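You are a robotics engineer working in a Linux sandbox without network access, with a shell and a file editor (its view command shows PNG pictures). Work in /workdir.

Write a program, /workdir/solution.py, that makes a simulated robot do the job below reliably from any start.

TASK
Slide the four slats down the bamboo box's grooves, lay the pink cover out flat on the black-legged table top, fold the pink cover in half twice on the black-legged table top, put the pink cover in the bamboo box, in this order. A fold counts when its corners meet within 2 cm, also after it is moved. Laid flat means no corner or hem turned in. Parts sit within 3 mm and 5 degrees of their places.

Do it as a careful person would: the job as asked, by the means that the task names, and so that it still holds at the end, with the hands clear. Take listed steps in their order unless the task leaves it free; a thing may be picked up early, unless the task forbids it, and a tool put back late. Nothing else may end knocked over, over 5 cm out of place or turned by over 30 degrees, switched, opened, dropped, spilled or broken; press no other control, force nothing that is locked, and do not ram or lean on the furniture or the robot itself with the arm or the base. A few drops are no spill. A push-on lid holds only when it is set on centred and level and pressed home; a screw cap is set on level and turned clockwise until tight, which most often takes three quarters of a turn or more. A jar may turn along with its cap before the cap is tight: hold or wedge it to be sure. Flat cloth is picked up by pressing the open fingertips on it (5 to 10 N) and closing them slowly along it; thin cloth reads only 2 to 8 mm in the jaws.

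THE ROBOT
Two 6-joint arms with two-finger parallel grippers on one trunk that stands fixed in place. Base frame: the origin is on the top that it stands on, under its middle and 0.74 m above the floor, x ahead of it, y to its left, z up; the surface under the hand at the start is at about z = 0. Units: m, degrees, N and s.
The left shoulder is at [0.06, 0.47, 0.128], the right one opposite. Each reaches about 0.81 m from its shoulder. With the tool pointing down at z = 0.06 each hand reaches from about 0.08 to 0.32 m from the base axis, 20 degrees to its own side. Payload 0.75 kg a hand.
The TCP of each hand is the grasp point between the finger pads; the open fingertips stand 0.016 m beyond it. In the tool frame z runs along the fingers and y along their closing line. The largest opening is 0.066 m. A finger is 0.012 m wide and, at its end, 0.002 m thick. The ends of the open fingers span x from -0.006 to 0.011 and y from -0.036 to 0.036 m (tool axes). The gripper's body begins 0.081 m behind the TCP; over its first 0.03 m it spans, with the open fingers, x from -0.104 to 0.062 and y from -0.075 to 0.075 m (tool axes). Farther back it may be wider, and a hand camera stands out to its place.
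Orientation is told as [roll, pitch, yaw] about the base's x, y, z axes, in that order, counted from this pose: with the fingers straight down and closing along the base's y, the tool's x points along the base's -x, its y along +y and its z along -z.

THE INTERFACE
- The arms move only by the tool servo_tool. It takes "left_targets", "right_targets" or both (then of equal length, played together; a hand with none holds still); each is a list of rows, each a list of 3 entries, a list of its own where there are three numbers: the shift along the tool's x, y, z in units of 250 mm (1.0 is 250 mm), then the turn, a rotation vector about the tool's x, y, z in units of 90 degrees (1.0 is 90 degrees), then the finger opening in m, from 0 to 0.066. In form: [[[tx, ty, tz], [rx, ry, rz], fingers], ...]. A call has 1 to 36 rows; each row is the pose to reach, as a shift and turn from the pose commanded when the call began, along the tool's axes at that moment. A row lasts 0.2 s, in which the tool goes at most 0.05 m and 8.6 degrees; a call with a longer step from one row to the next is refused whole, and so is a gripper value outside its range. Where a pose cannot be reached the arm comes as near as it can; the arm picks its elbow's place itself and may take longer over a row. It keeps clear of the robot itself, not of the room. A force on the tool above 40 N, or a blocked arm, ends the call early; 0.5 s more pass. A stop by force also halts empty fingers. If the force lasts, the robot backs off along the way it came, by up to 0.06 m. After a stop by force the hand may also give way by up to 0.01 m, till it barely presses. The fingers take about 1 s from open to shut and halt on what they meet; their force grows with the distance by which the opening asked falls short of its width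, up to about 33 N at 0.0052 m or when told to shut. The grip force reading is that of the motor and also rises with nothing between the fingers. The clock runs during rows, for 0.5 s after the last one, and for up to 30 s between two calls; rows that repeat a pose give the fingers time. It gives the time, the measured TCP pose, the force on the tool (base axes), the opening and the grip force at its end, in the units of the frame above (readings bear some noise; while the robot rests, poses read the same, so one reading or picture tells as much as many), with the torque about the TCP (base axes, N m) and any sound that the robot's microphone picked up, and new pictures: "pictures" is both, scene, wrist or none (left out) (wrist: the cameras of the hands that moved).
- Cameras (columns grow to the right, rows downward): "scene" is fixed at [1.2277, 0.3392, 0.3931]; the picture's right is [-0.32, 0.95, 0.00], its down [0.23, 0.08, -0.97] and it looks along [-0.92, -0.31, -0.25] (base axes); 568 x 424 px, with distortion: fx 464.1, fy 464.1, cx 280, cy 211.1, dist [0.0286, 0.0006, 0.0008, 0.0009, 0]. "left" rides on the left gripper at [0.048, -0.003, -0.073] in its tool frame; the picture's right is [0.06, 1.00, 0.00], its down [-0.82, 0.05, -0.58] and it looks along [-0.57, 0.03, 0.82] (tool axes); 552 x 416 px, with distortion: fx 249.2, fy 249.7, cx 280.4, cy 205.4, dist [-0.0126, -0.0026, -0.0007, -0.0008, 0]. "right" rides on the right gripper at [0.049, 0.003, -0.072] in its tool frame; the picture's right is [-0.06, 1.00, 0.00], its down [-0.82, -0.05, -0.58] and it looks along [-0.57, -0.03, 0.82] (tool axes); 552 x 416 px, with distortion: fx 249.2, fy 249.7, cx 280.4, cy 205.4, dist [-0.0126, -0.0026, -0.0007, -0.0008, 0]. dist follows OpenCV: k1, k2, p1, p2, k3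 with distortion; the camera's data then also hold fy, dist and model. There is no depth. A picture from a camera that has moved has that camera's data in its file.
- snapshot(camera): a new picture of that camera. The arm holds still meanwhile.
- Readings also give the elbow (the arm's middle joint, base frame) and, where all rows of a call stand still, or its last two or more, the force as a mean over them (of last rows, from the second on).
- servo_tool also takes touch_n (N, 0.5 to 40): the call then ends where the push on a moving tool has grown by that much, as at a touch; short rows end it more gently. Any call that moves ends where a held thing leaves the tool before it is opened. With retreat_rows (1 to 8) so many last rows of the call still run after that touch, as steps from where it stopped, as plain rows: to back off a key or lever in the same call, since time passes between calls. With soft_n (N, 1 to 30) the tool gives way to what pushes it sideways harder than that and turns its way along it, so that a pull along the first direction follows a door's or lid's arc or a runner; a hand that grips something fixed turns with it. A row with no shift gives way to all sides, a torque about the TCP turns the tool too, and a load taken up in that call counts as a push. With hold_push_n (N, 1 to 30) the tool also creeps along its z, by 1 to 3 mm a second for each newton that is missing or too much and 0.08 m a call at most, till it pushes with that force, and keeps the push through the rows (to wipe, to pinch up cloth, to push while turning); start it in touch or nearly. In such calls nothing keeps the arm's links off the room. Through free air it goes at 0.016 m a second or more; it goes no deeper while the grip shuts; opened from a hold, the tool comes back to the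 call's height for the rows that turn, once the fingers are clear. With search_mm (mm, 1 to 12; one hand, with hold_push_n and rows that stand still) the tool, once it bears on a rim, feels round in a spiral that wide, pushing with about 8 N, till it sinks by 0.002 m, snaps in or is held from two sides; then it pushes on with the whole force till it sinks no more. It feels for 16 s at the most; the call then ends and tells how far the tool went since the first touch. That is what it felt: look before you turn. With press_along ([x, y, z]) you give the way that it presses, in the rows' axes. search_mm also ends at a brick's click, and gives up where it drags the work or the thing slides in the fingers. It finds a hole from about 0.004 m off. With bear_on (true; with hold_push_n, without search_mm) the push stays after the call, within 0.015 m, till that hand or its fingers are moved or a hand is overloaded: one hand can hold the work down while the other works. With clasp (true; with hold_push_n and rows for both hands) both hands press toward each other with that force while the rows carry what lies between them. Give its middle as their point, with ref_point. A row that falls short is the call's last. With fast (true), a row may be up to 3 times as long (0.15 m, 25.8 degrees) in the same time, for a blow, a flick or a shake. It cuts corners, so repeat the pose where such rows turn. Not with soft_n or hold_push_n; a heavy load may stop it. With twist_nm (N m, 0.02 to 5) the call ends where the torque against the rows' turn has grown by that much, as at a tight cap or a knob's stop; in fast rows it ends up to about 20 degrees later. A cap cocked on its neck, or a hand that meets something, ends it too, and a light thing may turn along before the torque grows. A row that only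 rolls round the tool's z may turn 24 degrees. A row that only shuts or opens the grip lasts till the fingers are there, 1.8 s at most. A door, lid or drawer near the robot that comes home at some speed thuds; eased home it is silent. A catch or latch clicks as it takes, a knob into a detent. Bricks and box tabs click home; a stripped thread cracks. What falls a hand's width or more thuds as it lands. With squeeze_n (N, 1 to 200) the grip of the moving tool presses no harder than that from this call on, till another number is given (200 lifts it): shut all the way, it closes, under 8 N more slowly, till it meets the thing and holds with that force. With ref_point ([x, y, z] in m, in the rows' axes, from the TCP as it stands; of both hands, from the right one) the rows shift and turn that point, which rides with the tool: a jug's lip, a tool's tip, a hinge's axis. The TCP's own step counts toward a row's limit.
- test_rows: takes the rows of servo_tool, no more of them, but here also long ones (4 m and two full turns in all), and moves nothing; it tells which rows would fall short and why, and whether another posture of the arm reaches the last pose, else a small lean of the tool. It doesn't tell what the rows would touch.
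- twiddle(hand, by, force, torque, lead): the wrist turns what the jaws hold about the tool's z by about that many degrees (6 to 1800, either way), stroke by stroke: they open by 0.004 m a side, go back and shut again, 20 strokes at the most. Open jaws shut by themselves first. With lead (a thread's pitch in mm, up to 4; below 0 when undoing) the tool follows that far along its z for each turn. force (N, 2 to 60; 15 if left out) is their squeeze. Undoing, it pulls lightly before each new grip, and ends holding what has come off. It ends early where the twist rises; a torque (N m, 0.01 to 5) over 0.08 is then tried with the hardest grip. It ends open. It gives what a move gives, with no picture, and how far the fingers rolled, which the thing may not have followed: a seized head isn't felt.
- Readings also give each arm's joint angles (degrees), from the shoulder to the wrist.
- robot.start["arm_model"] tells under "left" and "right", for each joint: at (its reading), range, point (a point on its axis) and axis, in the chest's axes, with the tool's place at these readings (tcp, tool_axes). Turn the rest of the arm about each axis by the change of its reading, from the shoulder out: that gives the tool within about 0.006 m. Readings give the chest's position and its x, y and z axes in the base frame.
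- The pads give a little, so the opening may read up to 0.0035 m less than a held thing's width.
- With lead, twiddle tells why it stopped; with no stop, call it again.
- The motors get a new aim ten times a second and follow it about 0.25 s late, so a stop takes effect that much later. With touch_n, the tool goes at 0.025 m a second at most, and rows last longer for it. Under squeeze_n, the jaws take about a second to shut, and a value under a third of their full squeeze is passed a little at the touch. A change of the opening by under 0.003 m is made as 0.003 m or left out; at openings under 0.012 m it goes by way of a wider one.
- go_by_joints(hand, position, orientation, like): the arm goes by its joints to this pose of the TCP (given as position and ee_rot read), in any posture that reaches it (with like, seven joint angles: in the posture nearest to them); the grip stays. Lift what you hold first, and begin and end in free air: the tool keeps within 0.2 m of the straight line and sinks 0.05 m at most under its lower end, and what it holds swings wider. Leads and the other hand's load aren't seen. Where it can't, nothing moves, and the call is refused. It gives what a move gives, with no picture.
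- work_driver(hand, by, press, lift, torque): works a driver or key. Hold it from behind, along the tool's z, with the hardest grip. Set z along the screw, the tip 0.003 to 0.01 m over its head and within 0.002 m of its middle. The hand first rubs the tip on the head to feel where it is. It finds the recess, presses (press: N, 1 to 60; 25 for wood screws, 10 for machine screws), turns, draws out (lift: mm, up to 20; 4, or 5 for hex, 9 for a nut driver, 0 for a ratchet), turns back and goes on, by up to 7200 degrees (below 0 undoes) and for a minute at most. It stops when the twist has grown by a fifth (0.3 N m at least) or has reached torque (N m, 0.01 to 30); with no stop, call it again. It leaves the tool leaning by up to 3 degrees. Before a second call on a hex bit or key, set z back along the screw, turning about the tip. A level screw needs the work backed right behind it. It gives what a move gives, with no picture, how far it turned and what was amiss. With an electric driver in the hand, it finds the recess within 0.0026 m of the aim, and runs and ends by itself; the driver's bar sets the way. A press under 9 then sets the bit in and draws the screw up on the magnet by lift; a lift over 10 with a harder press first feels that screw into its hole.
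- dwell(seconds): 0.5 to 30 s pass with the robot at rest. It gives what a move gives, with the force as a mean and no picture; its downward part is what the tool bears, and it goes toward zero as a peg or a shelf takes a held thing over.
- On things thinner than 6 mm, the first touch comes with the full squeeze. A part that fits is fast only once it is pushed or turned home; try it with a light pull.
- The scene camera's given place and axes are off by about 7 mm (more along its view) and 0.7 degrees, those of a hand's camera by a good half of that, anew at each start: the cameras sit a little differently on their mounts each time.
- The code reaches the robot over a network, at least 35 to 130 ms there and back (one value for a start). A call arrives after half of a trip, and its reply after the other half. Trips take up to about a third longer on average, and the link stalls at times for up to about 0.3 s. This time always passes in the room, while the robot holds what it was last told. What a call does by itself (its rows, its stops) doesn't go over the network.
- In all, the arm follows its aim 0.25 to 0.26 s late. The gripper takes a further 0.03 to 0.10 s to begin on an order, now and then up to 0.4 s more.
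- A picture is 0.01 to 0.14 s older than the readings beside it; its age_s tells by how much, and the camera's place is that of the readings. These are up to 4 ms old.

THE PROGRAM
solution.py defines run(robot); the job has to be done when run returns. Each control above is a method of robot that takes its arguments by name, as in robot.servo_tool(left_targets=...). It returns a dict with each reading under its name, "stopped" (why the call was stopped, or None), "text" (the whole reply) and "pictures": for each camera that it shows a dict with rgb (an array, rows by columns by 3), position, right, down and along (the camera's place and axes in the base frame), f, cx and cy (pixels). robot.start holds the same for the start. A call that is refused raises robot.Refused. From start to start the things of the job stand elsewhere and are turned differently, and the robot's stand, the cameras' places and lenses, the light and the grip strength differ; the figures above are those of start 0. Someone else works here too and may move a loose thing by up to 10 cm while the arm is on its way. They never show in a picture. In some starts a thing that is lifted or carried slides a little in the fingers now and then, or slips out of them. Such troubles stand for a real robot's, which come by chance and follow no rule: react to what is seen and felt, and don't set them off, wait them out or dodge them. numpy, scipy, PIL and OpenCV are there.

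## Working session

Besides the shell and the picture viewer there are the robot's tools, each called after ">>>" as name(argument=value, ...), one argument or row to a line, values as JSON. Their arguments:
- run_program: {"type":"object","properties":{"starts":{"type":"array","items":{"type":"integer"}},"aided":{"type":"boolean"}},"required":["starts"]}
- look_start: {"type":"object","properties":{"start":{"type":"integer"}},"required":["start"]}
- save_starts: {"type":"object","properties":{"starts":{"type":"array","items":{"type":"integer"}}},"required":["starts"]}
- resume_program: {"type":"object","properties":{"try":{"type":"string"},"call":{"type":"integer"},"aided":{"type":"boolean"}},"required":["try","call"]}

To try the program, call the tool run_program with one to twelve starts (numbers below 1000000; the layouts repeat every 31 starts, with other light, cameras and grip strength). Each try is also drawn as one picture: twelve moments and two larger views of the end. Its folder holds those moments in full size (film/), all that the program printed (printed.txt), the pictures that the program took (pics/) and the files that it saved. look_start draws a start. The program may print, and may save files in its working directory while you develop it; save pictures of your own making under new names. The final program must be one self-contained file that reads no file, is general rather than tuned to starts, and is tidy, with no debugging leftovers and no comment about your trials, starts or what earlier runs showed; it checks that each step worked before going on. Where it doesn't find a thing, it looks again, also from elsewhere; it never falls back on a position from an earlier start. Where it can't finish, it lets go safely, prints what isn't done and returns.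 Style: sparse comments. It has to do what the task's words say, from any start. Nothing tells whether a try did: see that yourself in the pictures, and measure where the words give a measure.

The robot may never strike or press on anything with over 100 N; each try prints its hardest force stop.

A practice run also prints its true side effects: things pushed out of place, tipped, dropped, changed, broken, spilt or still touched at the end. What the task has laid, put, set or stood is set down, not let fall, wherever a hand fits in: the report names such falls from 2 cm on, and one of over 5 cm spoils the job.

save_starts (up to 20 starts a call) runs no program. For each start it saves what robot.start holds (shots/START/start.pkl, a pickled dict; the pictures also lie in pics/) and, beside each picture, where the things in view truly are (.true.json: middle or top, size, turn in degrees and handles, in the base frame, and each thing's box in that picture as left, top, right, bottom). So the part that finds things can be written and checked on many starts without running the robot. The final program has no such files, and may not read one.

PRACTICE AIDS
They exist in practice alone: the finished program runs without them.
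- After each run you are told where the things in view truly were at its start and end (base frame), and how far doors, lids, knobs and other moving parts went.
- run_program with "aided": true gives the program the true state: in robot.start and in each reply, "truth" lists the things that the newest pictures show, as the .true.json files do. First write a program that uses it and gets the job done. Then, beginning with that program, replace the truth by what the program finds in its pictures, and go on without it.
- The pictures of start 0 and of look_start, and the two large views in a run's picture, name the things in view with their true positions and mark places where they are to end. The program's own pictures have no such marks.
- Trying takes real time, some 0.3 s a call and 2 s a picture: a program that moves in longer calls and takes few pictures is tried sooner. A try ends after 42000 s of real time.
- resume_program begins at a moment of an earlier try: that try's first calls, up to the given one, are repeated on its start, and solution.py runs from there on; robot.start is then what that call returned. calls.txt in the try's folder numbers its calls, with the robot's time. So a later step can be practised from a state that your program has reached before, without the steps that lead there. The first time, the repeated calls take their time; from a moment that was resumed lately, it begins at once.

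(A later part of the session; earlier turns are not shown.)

```bash
cd /workdir && cat src/40_slats.py
```

```text
# ---------------------------------------------------------------- the slats

class Slats:
    """One hand draws each slat from the rack and passes it to the other, which slides it into the box."""
    GIVE = tool((0.093, 0, 0.013), 0, 20)
    TAKE = tool((-0.021, 0, 0.012), 180, 7)
    AJAR = 0.03
    RIM = LEDGE - FLOOR

    def __init__(self, rig, site):
        self.rig, self.site = rig, site
        self.giver, self.taker = site.nearest['rack'], site.nearest['box']
        self.link = np.eye(4)
        self.drift = np.eye(4)
        self.box = self.seat = self.side = self.flip = self.taken = self.held = self.slip = self.tied = self.cover = None

    @staticmethod
    def holds(arm):
        return 0.002 < arm.width < 0.009

    def keep(self, arm):
        if arm.width < 0.002:
            raise Slipped

    def draw_out(self):
        rig, site, arm = self.rig, self.site, self.giver
        slot = min(site.slots, key=lambda k: arm.side * (site.places['rack'] @ slot_pose(k))[1, 3])
        for _ in range(4):
            rack = site.places['rack']
            rig.move({arm: vantage(rack[:3, 3], wrap(heading(rack[:3, 0]), 180), 10, 0.27)}, grip=OPEN, hold=2)
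            fit = site.sight(arm, 'rack')
            log('   share', [round(fit.share(k), 2) for k in site.slots], site.slots.index(slot))  #D
            if np.linalg.norm(gap(rack, fit.T)[:3]) > 0.02:
                continue
            if fit.share(slot) < 0.3:
                break
            slat = fit.T @ slot_pose(slot)
            grasp = slat @ turn(yaw=180 * (slat[0, 0] < 0)) @ self.GIVE
            rig.move({arm: shift(z=0.045) @ grasp}, grip=self.AJAR)
            if rig.move({arm: grasp}, step=0.015, touch_n=14):
                rig.settle({arm: grasp}, 0.0015)
                rig.grip({arm: 0.0})
                if self.holds(arm):
                    rig.move({arm: shift(z=0.075) @ grasp}, step=0.02)
                    if self.holds(arm):
                        return site.slots.remove(slot)
            rig.grip({arm: self.AJAR})
            rig.move({arm: shift(z=0.075) @ grasp})
        site.slots.remove(slot)
        raise Slipped

    def facing(self, seat):
        """The turn that points a seat's x toward the inserting arm."""
        return turn(yaw=180 * (seat[:3, 0] @ (seat[:3, 3] - self.taker.shoulder) > 0))

    def cramped(self, box):
        """Whether the inserting hand would come too near its own shoulder at some side of the box."""
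        arm, seats = self.taker, [box @ wall_pose(k) for k in range(4)]
        hands = [arm.chain(arm.joints_for(seat @ self.facing(seat) @ self.TAKE))[0] for seat in seats]
        return min(np.linalg.norm(flat(T[:3, 3] - arm.shoulder)) for T in hands) < 0.163

    def rehearse(self, side):
        """Sights the box from just above where the next slat goes, in the posture that will insert it."""
        arm, self.tied = self.taker, False
        for _ in range(3):
            seat = self.site.places['box'] @ wall_pose(side)
            self.side, self.flip = side, self.facing(seat)
            self.rig.move({arm: seat @ self.flip @ vantage((0.02, 0, 0), 180, 10, 0.26)}, grip=OPEN, hold=2)
            self.set_box(self.site.sight(arm, 'box').T)
            if np.linalg.norm(gap(seat, self.seat)[:3]) < 0.02:
                break

    def set_box(self, box):
        self.box, self.seat = box, box @ wall_pose(self.side) @ self.flip

    def hand_over(self, holder, hold, want, side):
        """The other hand sights the slat from this side and takes it. hold, want: the hands' poses in the slat's axes."""
        rig, arm, A = self.rig, self.rig.other(holder), adjoint(hold)
        for roll, pivot in ((30, 4), (42, 10), (20, 20)):
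            rig.move({arm: holder.goal @ inv(hold) @ turn(roll=roll * side) @ vantage((0.02, 0, 0), 180, 35, 0.23)}, grip=OPEN, hold=2)
            self.keep(holder)
            view, guess = rig.look(arm), holder.pose @ inv(hold)
            doubt = spread(3, 1) + A @ spread((3, 0, 3), (100 * holder.width, pivot, 0)) @ A.T
            fit = best_fit(view, slat_shape(view, guess), guess, doubt, 0.8, 5 * pivot)
            e = gap(guess, fit.T); log('pass', round(fit.score, 2), fit.count, r1(e[:3] * 1e3), np.round(np.degrees(e[3:]), 2)); show('pass', draw(fit))  #D
            if fit.score < 0.55:
                continue
            given, grasp = inv(holder.pose) @ fit.T, fit.T @ want
            rig.move({arm: [grasp @ shift(z=-0.06), grasp]}, grip=self.AJAR, step=0.025)
            rig.settle({arm: grasp}, 0.0012)
            rig.grip({arm: 0.0})
            if self.holds(arm):
                self.held = nudge(gap(arm.pose, holder.pose @ given @ want) * [1, 0, 1, 0, 1, 0]) @ inv(want)
                rig.grip({holder: min(OPEN, holder.width + 0.025)})
                return rig.move({holder: holder.goal @ shift(z=-0.06)})
            rig.grip({arm: self.AJAR})
            rig.move({arm: grasp @ shift(z=-0.06)})
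        rig.move({arm: arm.rest})
        rig.move({holder: shift(-0.1, 0, 0.03 - holder.goal[2, 3]) @ holder.goal}, step=0.01, touch_n=8)
        raise Slipped

    def pass_over(self):
        giver, plumb = self.giver, tool(self.GIVE[:3, 3])
        midway, spot = (shift(0.3, y * giver.side, 0.16) @ turn(yaw=yaw * giver.side) for y, yaw in ((0.14, 45), (-0.07, 90)))
        way, angle = giver.between(shift(z=0.16) @ on_table(giver.goal @ inv(self.GIVE)) @ plumb, midway @ plumb)
        path = [way(s) @ inv(plumb) for s in np.linspace(0, 1, 2 + int(angle / 30))[1:]]
        self.rig.move({giver: [T @ self.GIVE for T in path + [spot]]})
        self.keep(giver)
        self.hand_over(giver, self.GIVE, self.TAKE, giver.side)

    def inspect(self, spot):
        """Looks closely from several sides for a fallen slat near this spot; gives its pose or None."""
        rig, site, views = self.rig, self.site, []
        arm = min(rig.arms, key=lambda a: np.linalg.norm(a.shoulder - spot))
        rig.move({a: a.rest for a in rig.arms}, grip=OPEN)
        for yaw, pitch, roll in ((-90, -15, 0), (0, -5, -10), (-20, 25, -15), (70, 0, 0), (0, 20, 25), (-50, -25, 0)):
            T = vantage(flat(spot) + 0.03 * UP, yaw * arm.side, pitch, 0.3, roll * arm.side)
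            if arm.margin(T) > 5 and len(views) < 4:
                rig.move({arm: T}, hold=2)
                views.append(rig.look(arm))
        rig.move({arm: arm.rest})
        if len(views) > 1:
            stray, self.cover = Stray(views, site), Cover(views, 0.012)
            stray_seen(stray, rig, site)  #D
            if np.sort(stray.support)[-2] > 0.45 and stray.support.mean() > 0.3:
                return stray.T

    def find_stray(self, spot):
        """Looks for a slat where it fell, then all over the table."""
        rig, views = self.rig, []
        slat = self.inspect(spot)
        for x, y, yaw, pitch in ((0.33, 0.3, 0, 10), (0.3, 0.05, -90, -15), (0.48, 0.25, 0, 0), (0.3, 0.48, 0, 10), (0.22, 0.25, 60, 10)):
            if slat is None:
                rig.move({a: vantage((x, y * a.side, 0), yaw * a.side, pitch, 0.38) for a in rig.arms}, hold=2)
                views += [rig.look(a) for a in rig.arms]
                stray = Stray(views, self.site)
                log('STRAY', len(views), stray.support.round(2), r1(stray.T[:3, 3] * 1e3))  #D
                if stray.support.max() > 0.5:
                    spot = stray.T[:3, 3]
                    slat = self.inspect(spot)
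        if slat is None:
            raise Failed('a slat has fallen and was not found again')
        closer = self.inspect(slat[:3, 3]) if np.linalg.norm(flat(slat[:3, 3] - spot)) > 0.07 else None
        return slat if closer is None else closer

    def clash(self, T, opening):
        """How many points of the open hand would lie in the table, the box or the rack."""
        fingers = [(x, y * (opening / 2 + 0.002 + k * d), TIP - d) for x in (-0.007, 0.007) for y in (-1, 1)
                   for d in np.arange(0, 0.09, 0.006) for k in (0, 0.18, 0.35)]
        body = [(x, y, -0.081) for x in np.linspace(-0.104, 0.062, 16) for y in np.linspace(-0.075, 0.075, 15)]
        points = carry(T, fingers + body)
        count = (points[:, 2] < -0.006).sum()
        for name in self.site.PERIOD:
            blocks, P = np.array(self.site.shape(name).blocks), carry(inv(self.site.places[name]), points)[:, None]
            count += ((P > blocks[:, 0] - [0.003, 0.003, 0]) & (P < blocks[:, 1] + [0.003, 0.003, -0.006])).all(2).sum()
        return count

    def pick_up(self, slat, rank):
        """Takes a fallen slat by its faces if it stands on edge, else across its width; tells by which hand and how."""
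        rig, options = self.rig, []
        for arm, roll, yaw, x in itertools.product(rig.arms, (0, 90, 180, 270), (0, 180), (0.03, 0.05, 0.08)):
            F, wide = slat @ turn(roll, 0, yaw), roll % 180 > 0
            dip = min(0.009, carry(F, (x, 0, 0))[2] + 0.001)
            hold = tool((x, 0, TIP - dip), 0, 15) if wide else self.GIVE if arm is self.giver else self.TAKE
            T, opening = F @ hold, OPEN if wide else self.AJAR
            if (wide or x == 0.05) and T[2, 2] < -0.5 and min(arm.margin(T), arm.margin(T @ shift(z=-0.05)), arm.margin(shift(z=0.1) @ T)) > 3:
                cost = self.clash(T, opening) + 20 * T[2, 2] + 50 * abs(x - 0.05) + np.linalg.norm(T[:3, 3] - arm.shoulder)
                if slat[2, 3] < 0.012:
                    cost += 12 * self.cover.read(self.cover.mask, carry(T, [(0, y, TIP) for y in (-0.04, -0.03, 0.03, 0.04)])).mean()
                options.append((cost, arm, T, hold, opening))
        if not options:
            raise Failed('a fallen slat lies out of reach')
        options.sort(key=lambda o: o[0])
        log('GRIPS', [(round(o[0], 1), o[1].name[0], o[4], round(o[3][0, 3], 2)) for o in options[:5]])  #D
        _, arm, T, hold, opening = options[rank % len(options)]
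        rig.move({rig.other(arm): rig.other(arm).rest, arm: [shift(z=0.08) @ T @ shift(z=-0.05), T @ shift(z=-0.03)]}, grip=opening)
        rig.settle({arm: T @ shift(z=-0.03)}, 0.0015, tries=3)
        rig.move({arm: T}, step=0.006, trust=0, touch_n=14, hold=1)
        rig.grip({arm: 0.0})
        log('PICK', arm.name, arm.width)  #D
        if not (0.046 < arm.width < 0.056 if opening == OPEN else self.holds(arm)):
            raise Slipped
        hold = hold @ inv(T) @ arm.pose
        rig.move({arm: shift(z=0.1) @ T}, step=0.015)
        peek(rig, 'picked')  #D
        self.keep(arm)
        return arm, hold

    def present(self, holder, hold):
        """Turns a slat that is held across its width so that the other hand can take it by its faces."""
        arm, side = self.rig.other(holder), holder.side
        want = self.TAKE if arm is self.taker else turn(yaw=180) @ self.GIVE
        self.rig.move({holder: shift(0.3, 0, 0.17) @ turn(roll=-45 * side) @ hold}, step=0.025, spin=5)
        self.hand_over(holder, turn(roll=-90 * side) @ hold, want, -side)
        self.rig.move({holder: holder.rest})
        self.rig.move({arm: shift(0.3, 0, 0.17) @ want})
        return arm

    def recover(self, side, spot, rank):
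        """Gets a fallen slat back into the inserting hand; False if it has fallen into its grooves."""
        slat = self.find_stray(spot)
        self.rehearse(side)
        self.post_watcher()
        self.tie(self.site.sight(self.giver, 'box', slat))
        corners = carry(inv(self.seat) @ slat, CUBE * SLAT)
        if np.abs(corners[:, 1]).max() < 0.012 and corners[:, 2].max() < SLAT[2] / 2 + 0.03:
            return False
        arm, hold = self.pick_up(slat, rank)
        self.held = inv(hold)
        if not self.holds(arm):
            arm = self.present(arm, hold)
        if arm is self.giver:
            self.pass_over()
        return True

    def check_grip(self):
        """Measures the slat's sideways place in the jaws with that hand's own camera."""
        view = self.rig.look(self.taker)
        T = view.hand @ self.held
        fit = Fit(view, slat_shape(view, T), T, spread((0.01, 1.5, 0.01), (0.01, 0.01, 0.7)))
        e = gap(view.hand @ self.held, fit.T); log('own', round(fit.score, 2), fit.count, r1(e[:3] * 1e3), np.round(np.degrees(e[3:]), 2))  #D
        if fit.score > 0.5:
            self.held = inv(view.hand) @ fit.T
        self.taken, self.slip = self.held, np.zeros(2)

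    def post_watcher(self):
        middle, wall = self.box[:3, 3], self.seat[:3, 3]
        for share in (0.45, 0.3, 0.15, 0):
            eye = middle + [share * (middle - wall)[0], 0.34 * self.giver.side, 0]
            yaw = heading(0.3 * middle + 0.7 * wall - eye)
            T = shift(eye[0], eye[1]) @ turn(yaw=yaw) @ tool((0.085, 0, 0.17), 0, -52)
            if self.giver.margin(T) > 12:
                break
        self.rig.move({self.giver: T}, grip=OPEN, hold=3)

    def outline(self, box, T, slips, pad=np.eye(4)):
        """Fits the slat, which has risen and pivoted about pad from pose T by one of these slips."""
        poses = np.array([T @ shift(z=rise) @ pad @ turn(pitch=pivot) @ inv(pad) for rise, pivot in slips])
        shape = slat_shape(box.view, poses[len(poses) // 2], box.T)
        offsets = [shift(x, y) for x in (-0.0015, 0, 0.0015) for y in (-0.0015, 0, 0.0015)]
        merit = np.array([edge_strength(box.view, shape, poses @ offset) for offset in offsets])
        j, k = np.unravel_index(merit.argmax(), merit.shape)
        T = poses[k] @ offsets[j]
        return Fit(box.view, slat_shape(box.view, T, box.T), T, spread((1.2, 1, 0.8), (0.5, 0.3, 0.2)), (2, 2)), np.array(slips[k])

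    def ends(self, slat):
        """Heights of a slat's lower corners above the narrow part of the grooves."""
        return carry(inv(self.box) @ slat, np.array([(1, 0, -1), (-1, 0, -1)]) * SLAT / 2)[:, 2] - LEDGE

    def tie(self, box):
        """Relates the watching hand's sighting of the box to that of the inserting hand."""
        link = gap(box.T, self.box)
        log('   link', r1(link[:3] * 1e3), r1(np.degrees(link[3:])))  #D
        if not self.tied and np.linalg.norm(link[:3]) < 0.006 and abs(link[5]) < 0.03:
            self.link = nudge(link)
        if self.tied and np.linalg.norm(gap(self.box, box.T @ self.link)[:3]) < 0.015:
            self.drift = on_table(box.T @ self.link) @ inv(on_table(self.box)) @ self.drift
        self.tied = True
        self.set_box(box.T @ self.link)

    def watch(self):
        """Follows the box and the slat's slip in the jaws with the free hand's camera."""
        self.keep(self.taker)
        box = self.site.sight(self.giver, 'box', self.taker.pose @ self.held)
        self.tie(box)
        hand = box.T @ inv(self.box) @ self.taker.pose
        fits = []
        for reach in (10, 35):
            slips = [self.slip + (rise, pivot) for rise in np.arange(-0.014, 0.0141, 0.001) for pivot in np.arange(-reach, reach + 0.1, 0.5)]
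            fits.append(self.outline(box, hand @ self.taken, slips, pose((inv(self.taken) @ shift(z=0.006))[:3, 3])))
            if fits[0][0].score > 0.6 and abs(fits[0][1][1] - self.slip[1]) < 9:
                break
        fit, slip = max(fits, key=lambda f: f[0].score)
        if fit.score > 0.45:
            self.slip, self.held = slip, self.taken @ nudge(gap(hand @ self.taken, fit.T) * [1, 0, 1, 0, 1, 0])
        e = gap(self.seat, self.taker.pose @ self.held); log('   ends', r1(self.ends(self.taker.pose @ self.held) * 1e3), 'est', r1(e[:3] * 1e3 + [0, 0, 35]), r1(np.degrees(e[3:])), 'fit', round(fit.score, 2), r1(slip * [1e3, 1]), 'true', [(t['centre'], t['yaw'], t['tilt']) for t in truth('side slat') if t['centre'][1] < -0.2 and np.linalg.norm(np.subtract(t['centre'][:2], self.seat[:2, 3])) < 0.05], [t['centre'][:2] for t in truth('bamboo box')]); show('watch', draw(fit))  #D
        return self.ends(self.taker.pose @ self.held)

    def at(self, height, along=0.0, tilt=0.0):
        return self.seat @ nudge([along, 0, height, 0, tilt, 0]) @ inv(self.held)

    def jiggle(self, depth, tilt, along, still, size, count=19):
        """Lowers the slat lightly, sweeping it sideways about one end (still = 1 or -1) or as a whole (0)."""
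        arm, path = self.taker, []
        start = gap(self.seat, arm.pose @ self.held) * [0, 0, 1, 0, 1, 0]
        goal = np.array([0, 0, self.RIM - depth, 0, tilt, 0])
        for k in range(1, count + 1):
            swing = 0.5 * size * math.sin(2 * math.pi * k / 8) * min(1, (count - k) / 3)
            shake = np.array([along, swing, 0, 0, 0, -still * swing / (SLAT[0] / 2)])
            path.append(self.seat @ nudge(start + (goal - start) * min(1, k / (0.75 * count)) + shake) @ inv(self.held))
        self.rig.move({arm: path}, trust=0.5)
        if arm.force[2] > 3.5:
            arm.aim = shift(z=-0.5 * (arm.pose - arm.goal)[2, 3] - max(0, arm.force[2] - 6) / 1500) @ arm.aim

    def thread(self, sweep):
        """Feels first one end of the slat into its groove, then the other."""
        above = self.at(self.RIM + 0.011, -0.001, 0.045)
        self.rig.move({self.taker: above}, hold=1)
        self.rig.settle({self.taker: above}, 0.001, 0.12)
        pivot, tries = self.slip[1], [0, 0, 0]
        while True:
            ends = self.watch()
            if ends.max() < -0.014:
                return True
            stage = 2 if ends.max() < -0.006 else int(ends.min() < -0.0025)
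            tries[stage] += 1
            size = sweep + 0.0005 * tries[stage]
            if abs(self.slip[1] - pivot) > 11 or tries[stage] > 4:
                return False
            if stage == 0:
                self.jiggle(-0.5 * max(ends[0], 0) * (ends[0] < 0.005), 0.045, -0.0006 - 0.0005 * tries[0], -1, size)
            elif stage == 1:
                toward = np.clip((ends[1] - ends[0]) / 0.004, -1, 1) * (ends.max() > -0.0015)
                butts = tries[1] > 1 and toward * gap(self.seat, self.taker.pose @ self.held)[0] < -0.0015
                self.jiggle(0.005 - min(ends.max(), 0), 0, (0.0016 + 0.0006 * tries[1]) * toward, toward * (not butts), size * (1 + 0.5 * butts))
            else:
                self.jiggle(0.023, 0, 0, 0, 0.001, 8)

    def level(self):
        """Stands the slat on the posts, beside the grooves, to turn it back straight in the jaws."""
        rig, arm = self.rig, self.taker
        beside = self.seat @ shift(np.clip(0.0012 * self.slip[1], -0.014, 0.014), 0.007, POST_TOP - FLOOR)
        rig.move({arm: shift(z=0.008) @ beside @ inv(self.held)}, hold=1)
        self.held, self.slip = self.taken @ shift(z=self.slip[0]), self.slip * [1, 0]
        rig.move({arm: shift(z=-0.001) @ beside @ inv(self.held)}, step=0.003, spin=1.5, trust=0, hold=1)
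        rig.move({arm: self.at(self.RIM + 0.02)}, hold=1)

    def undo_drift(self):
        """Slides the box, by the slat in its grooves, to where it is meant to stand."""
        arm, back = self.taker, inv(self.drift)
        off = gap(self.box, back @ self.box)
        log('   drift', r1(off[:2] * 1e3), r1(np.degrees(off[5])))  #D
        if np.linalg.norm(off[:2]) > 0.008 or abs(off[5]) > 0.07:
            self.rig.move({arm: shift(z=0.003) @ back @ arm.pose}, step=0.003, spin=1, trust=0, hold=1)
            self.site.places['box'] = on_table(back @ self.site.places['box'])
            self.drift = np.eye(4)
            self.set_box(back @ self.box)

    def insert(self):
        rig, arm = self.rig, self.taker
        rig.move({arm: [self.at(0.12), self.at(self.RIM + 0.02)]})
        self.keep(arm)
        self.post_watcher()
        self.check_grip()
        for attempt in range(8):
            self.watch()
            if self.thread(0.0025 + 0.0025 * min(attempt, 4)):
                rig.move({arm: self.at(-0.005)}, step=0.002, trust=0, touch_n=8)
                if self.watch().max() < (0.019 if rig.stopped == 'out of reach' else 0.012) - self.RIM:
                    self.undo_drift()
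                    rig.grip({arm: self.AJAR})
                    return rig.move({arm: shift(z=0.08) @ arm.goal})
            rig.move({arm: shift(z=0.015 - self.ends(arm.pose @ self.held).min()) @ arm.goal}, step=0.01, hold=1)
            self.level()
        raise Failed('a slat would not go down its grooves')

    def press_home(self):
        """Checks that the slat stands on the box's floor, and presses its higher end down if not."""
        rig, arm = self.rig, self.taker
        for presses in range(3):
            box = self.site.sight(self.giver, 'box', self.seat)
            self.tie(box)
            slips = [(rise, pivot) for rise in np.arange(-0.002, 0.0161, 0.001) for pivot in np.arange(-3, 3.1, 0.5)]
            fit, _ = self.outline(box, box.T @ inv(self.box) @ self.seat, slips)
            ends = self.ends(self.box @ inv(box.T) @ fit.T) + self.RIM
            log('   home', r1(ends * 1e3), round(fit.score, 2), fit.count)  #D
            if ends.mean() < 0.003 + 0.001 * presses and fit.score > 0.45:
                return
            top = self.seat @ shift(-0.03, 0, SLAT[2] / 2 + TIP) @ pose(R=self.TAKE[:3, :3])
            rig.move({arm: shift(z=0.03) @ top}, grip=0.0, hold=4)
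            rig.move({arm: shift(z=-0.006) @ top}, step=0.003, touch_n=10)
            rig.move({arm: shift(z=0.06) @ top})
        print('A slat may not be fully home.')

    def place(self, side):
        spot = None
        for attempt in range(8):
            try:
                if attempt == 0:
                    self.rehearse(side)
                    self.draw_out()
                    self.pass_over()
                elif not self.recover(side, spot, max(0, attempt - 3)):
                    return
                return self.insert()
            except Slipped:
                log('SLIPPED', [a.width for a in self.rig.arms])  #D
                spot = min((self.giver, self.taker), key=lambda a: a.opening).pose[:3, 3]
                self.rig.let_go()
        raise Failed('a fallen slat could not be picked up again')

    def run(self):
        box = self.site.places['box']
        self.drift = shift(-next((x for x in np.arange(0, 0.03, 0.005) if not self.cramped(shift(x) @ box)), 0.03))
        log('TAKE', round(self.drift[0, 3], 3))  #D
        for side in sorted(range(4), key=lambda k: self.giver.side * (box @ wall_pose(k))[1, 3]):
            self.place(side)
            self.press_home()
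            self.site.walls.append(side)
```

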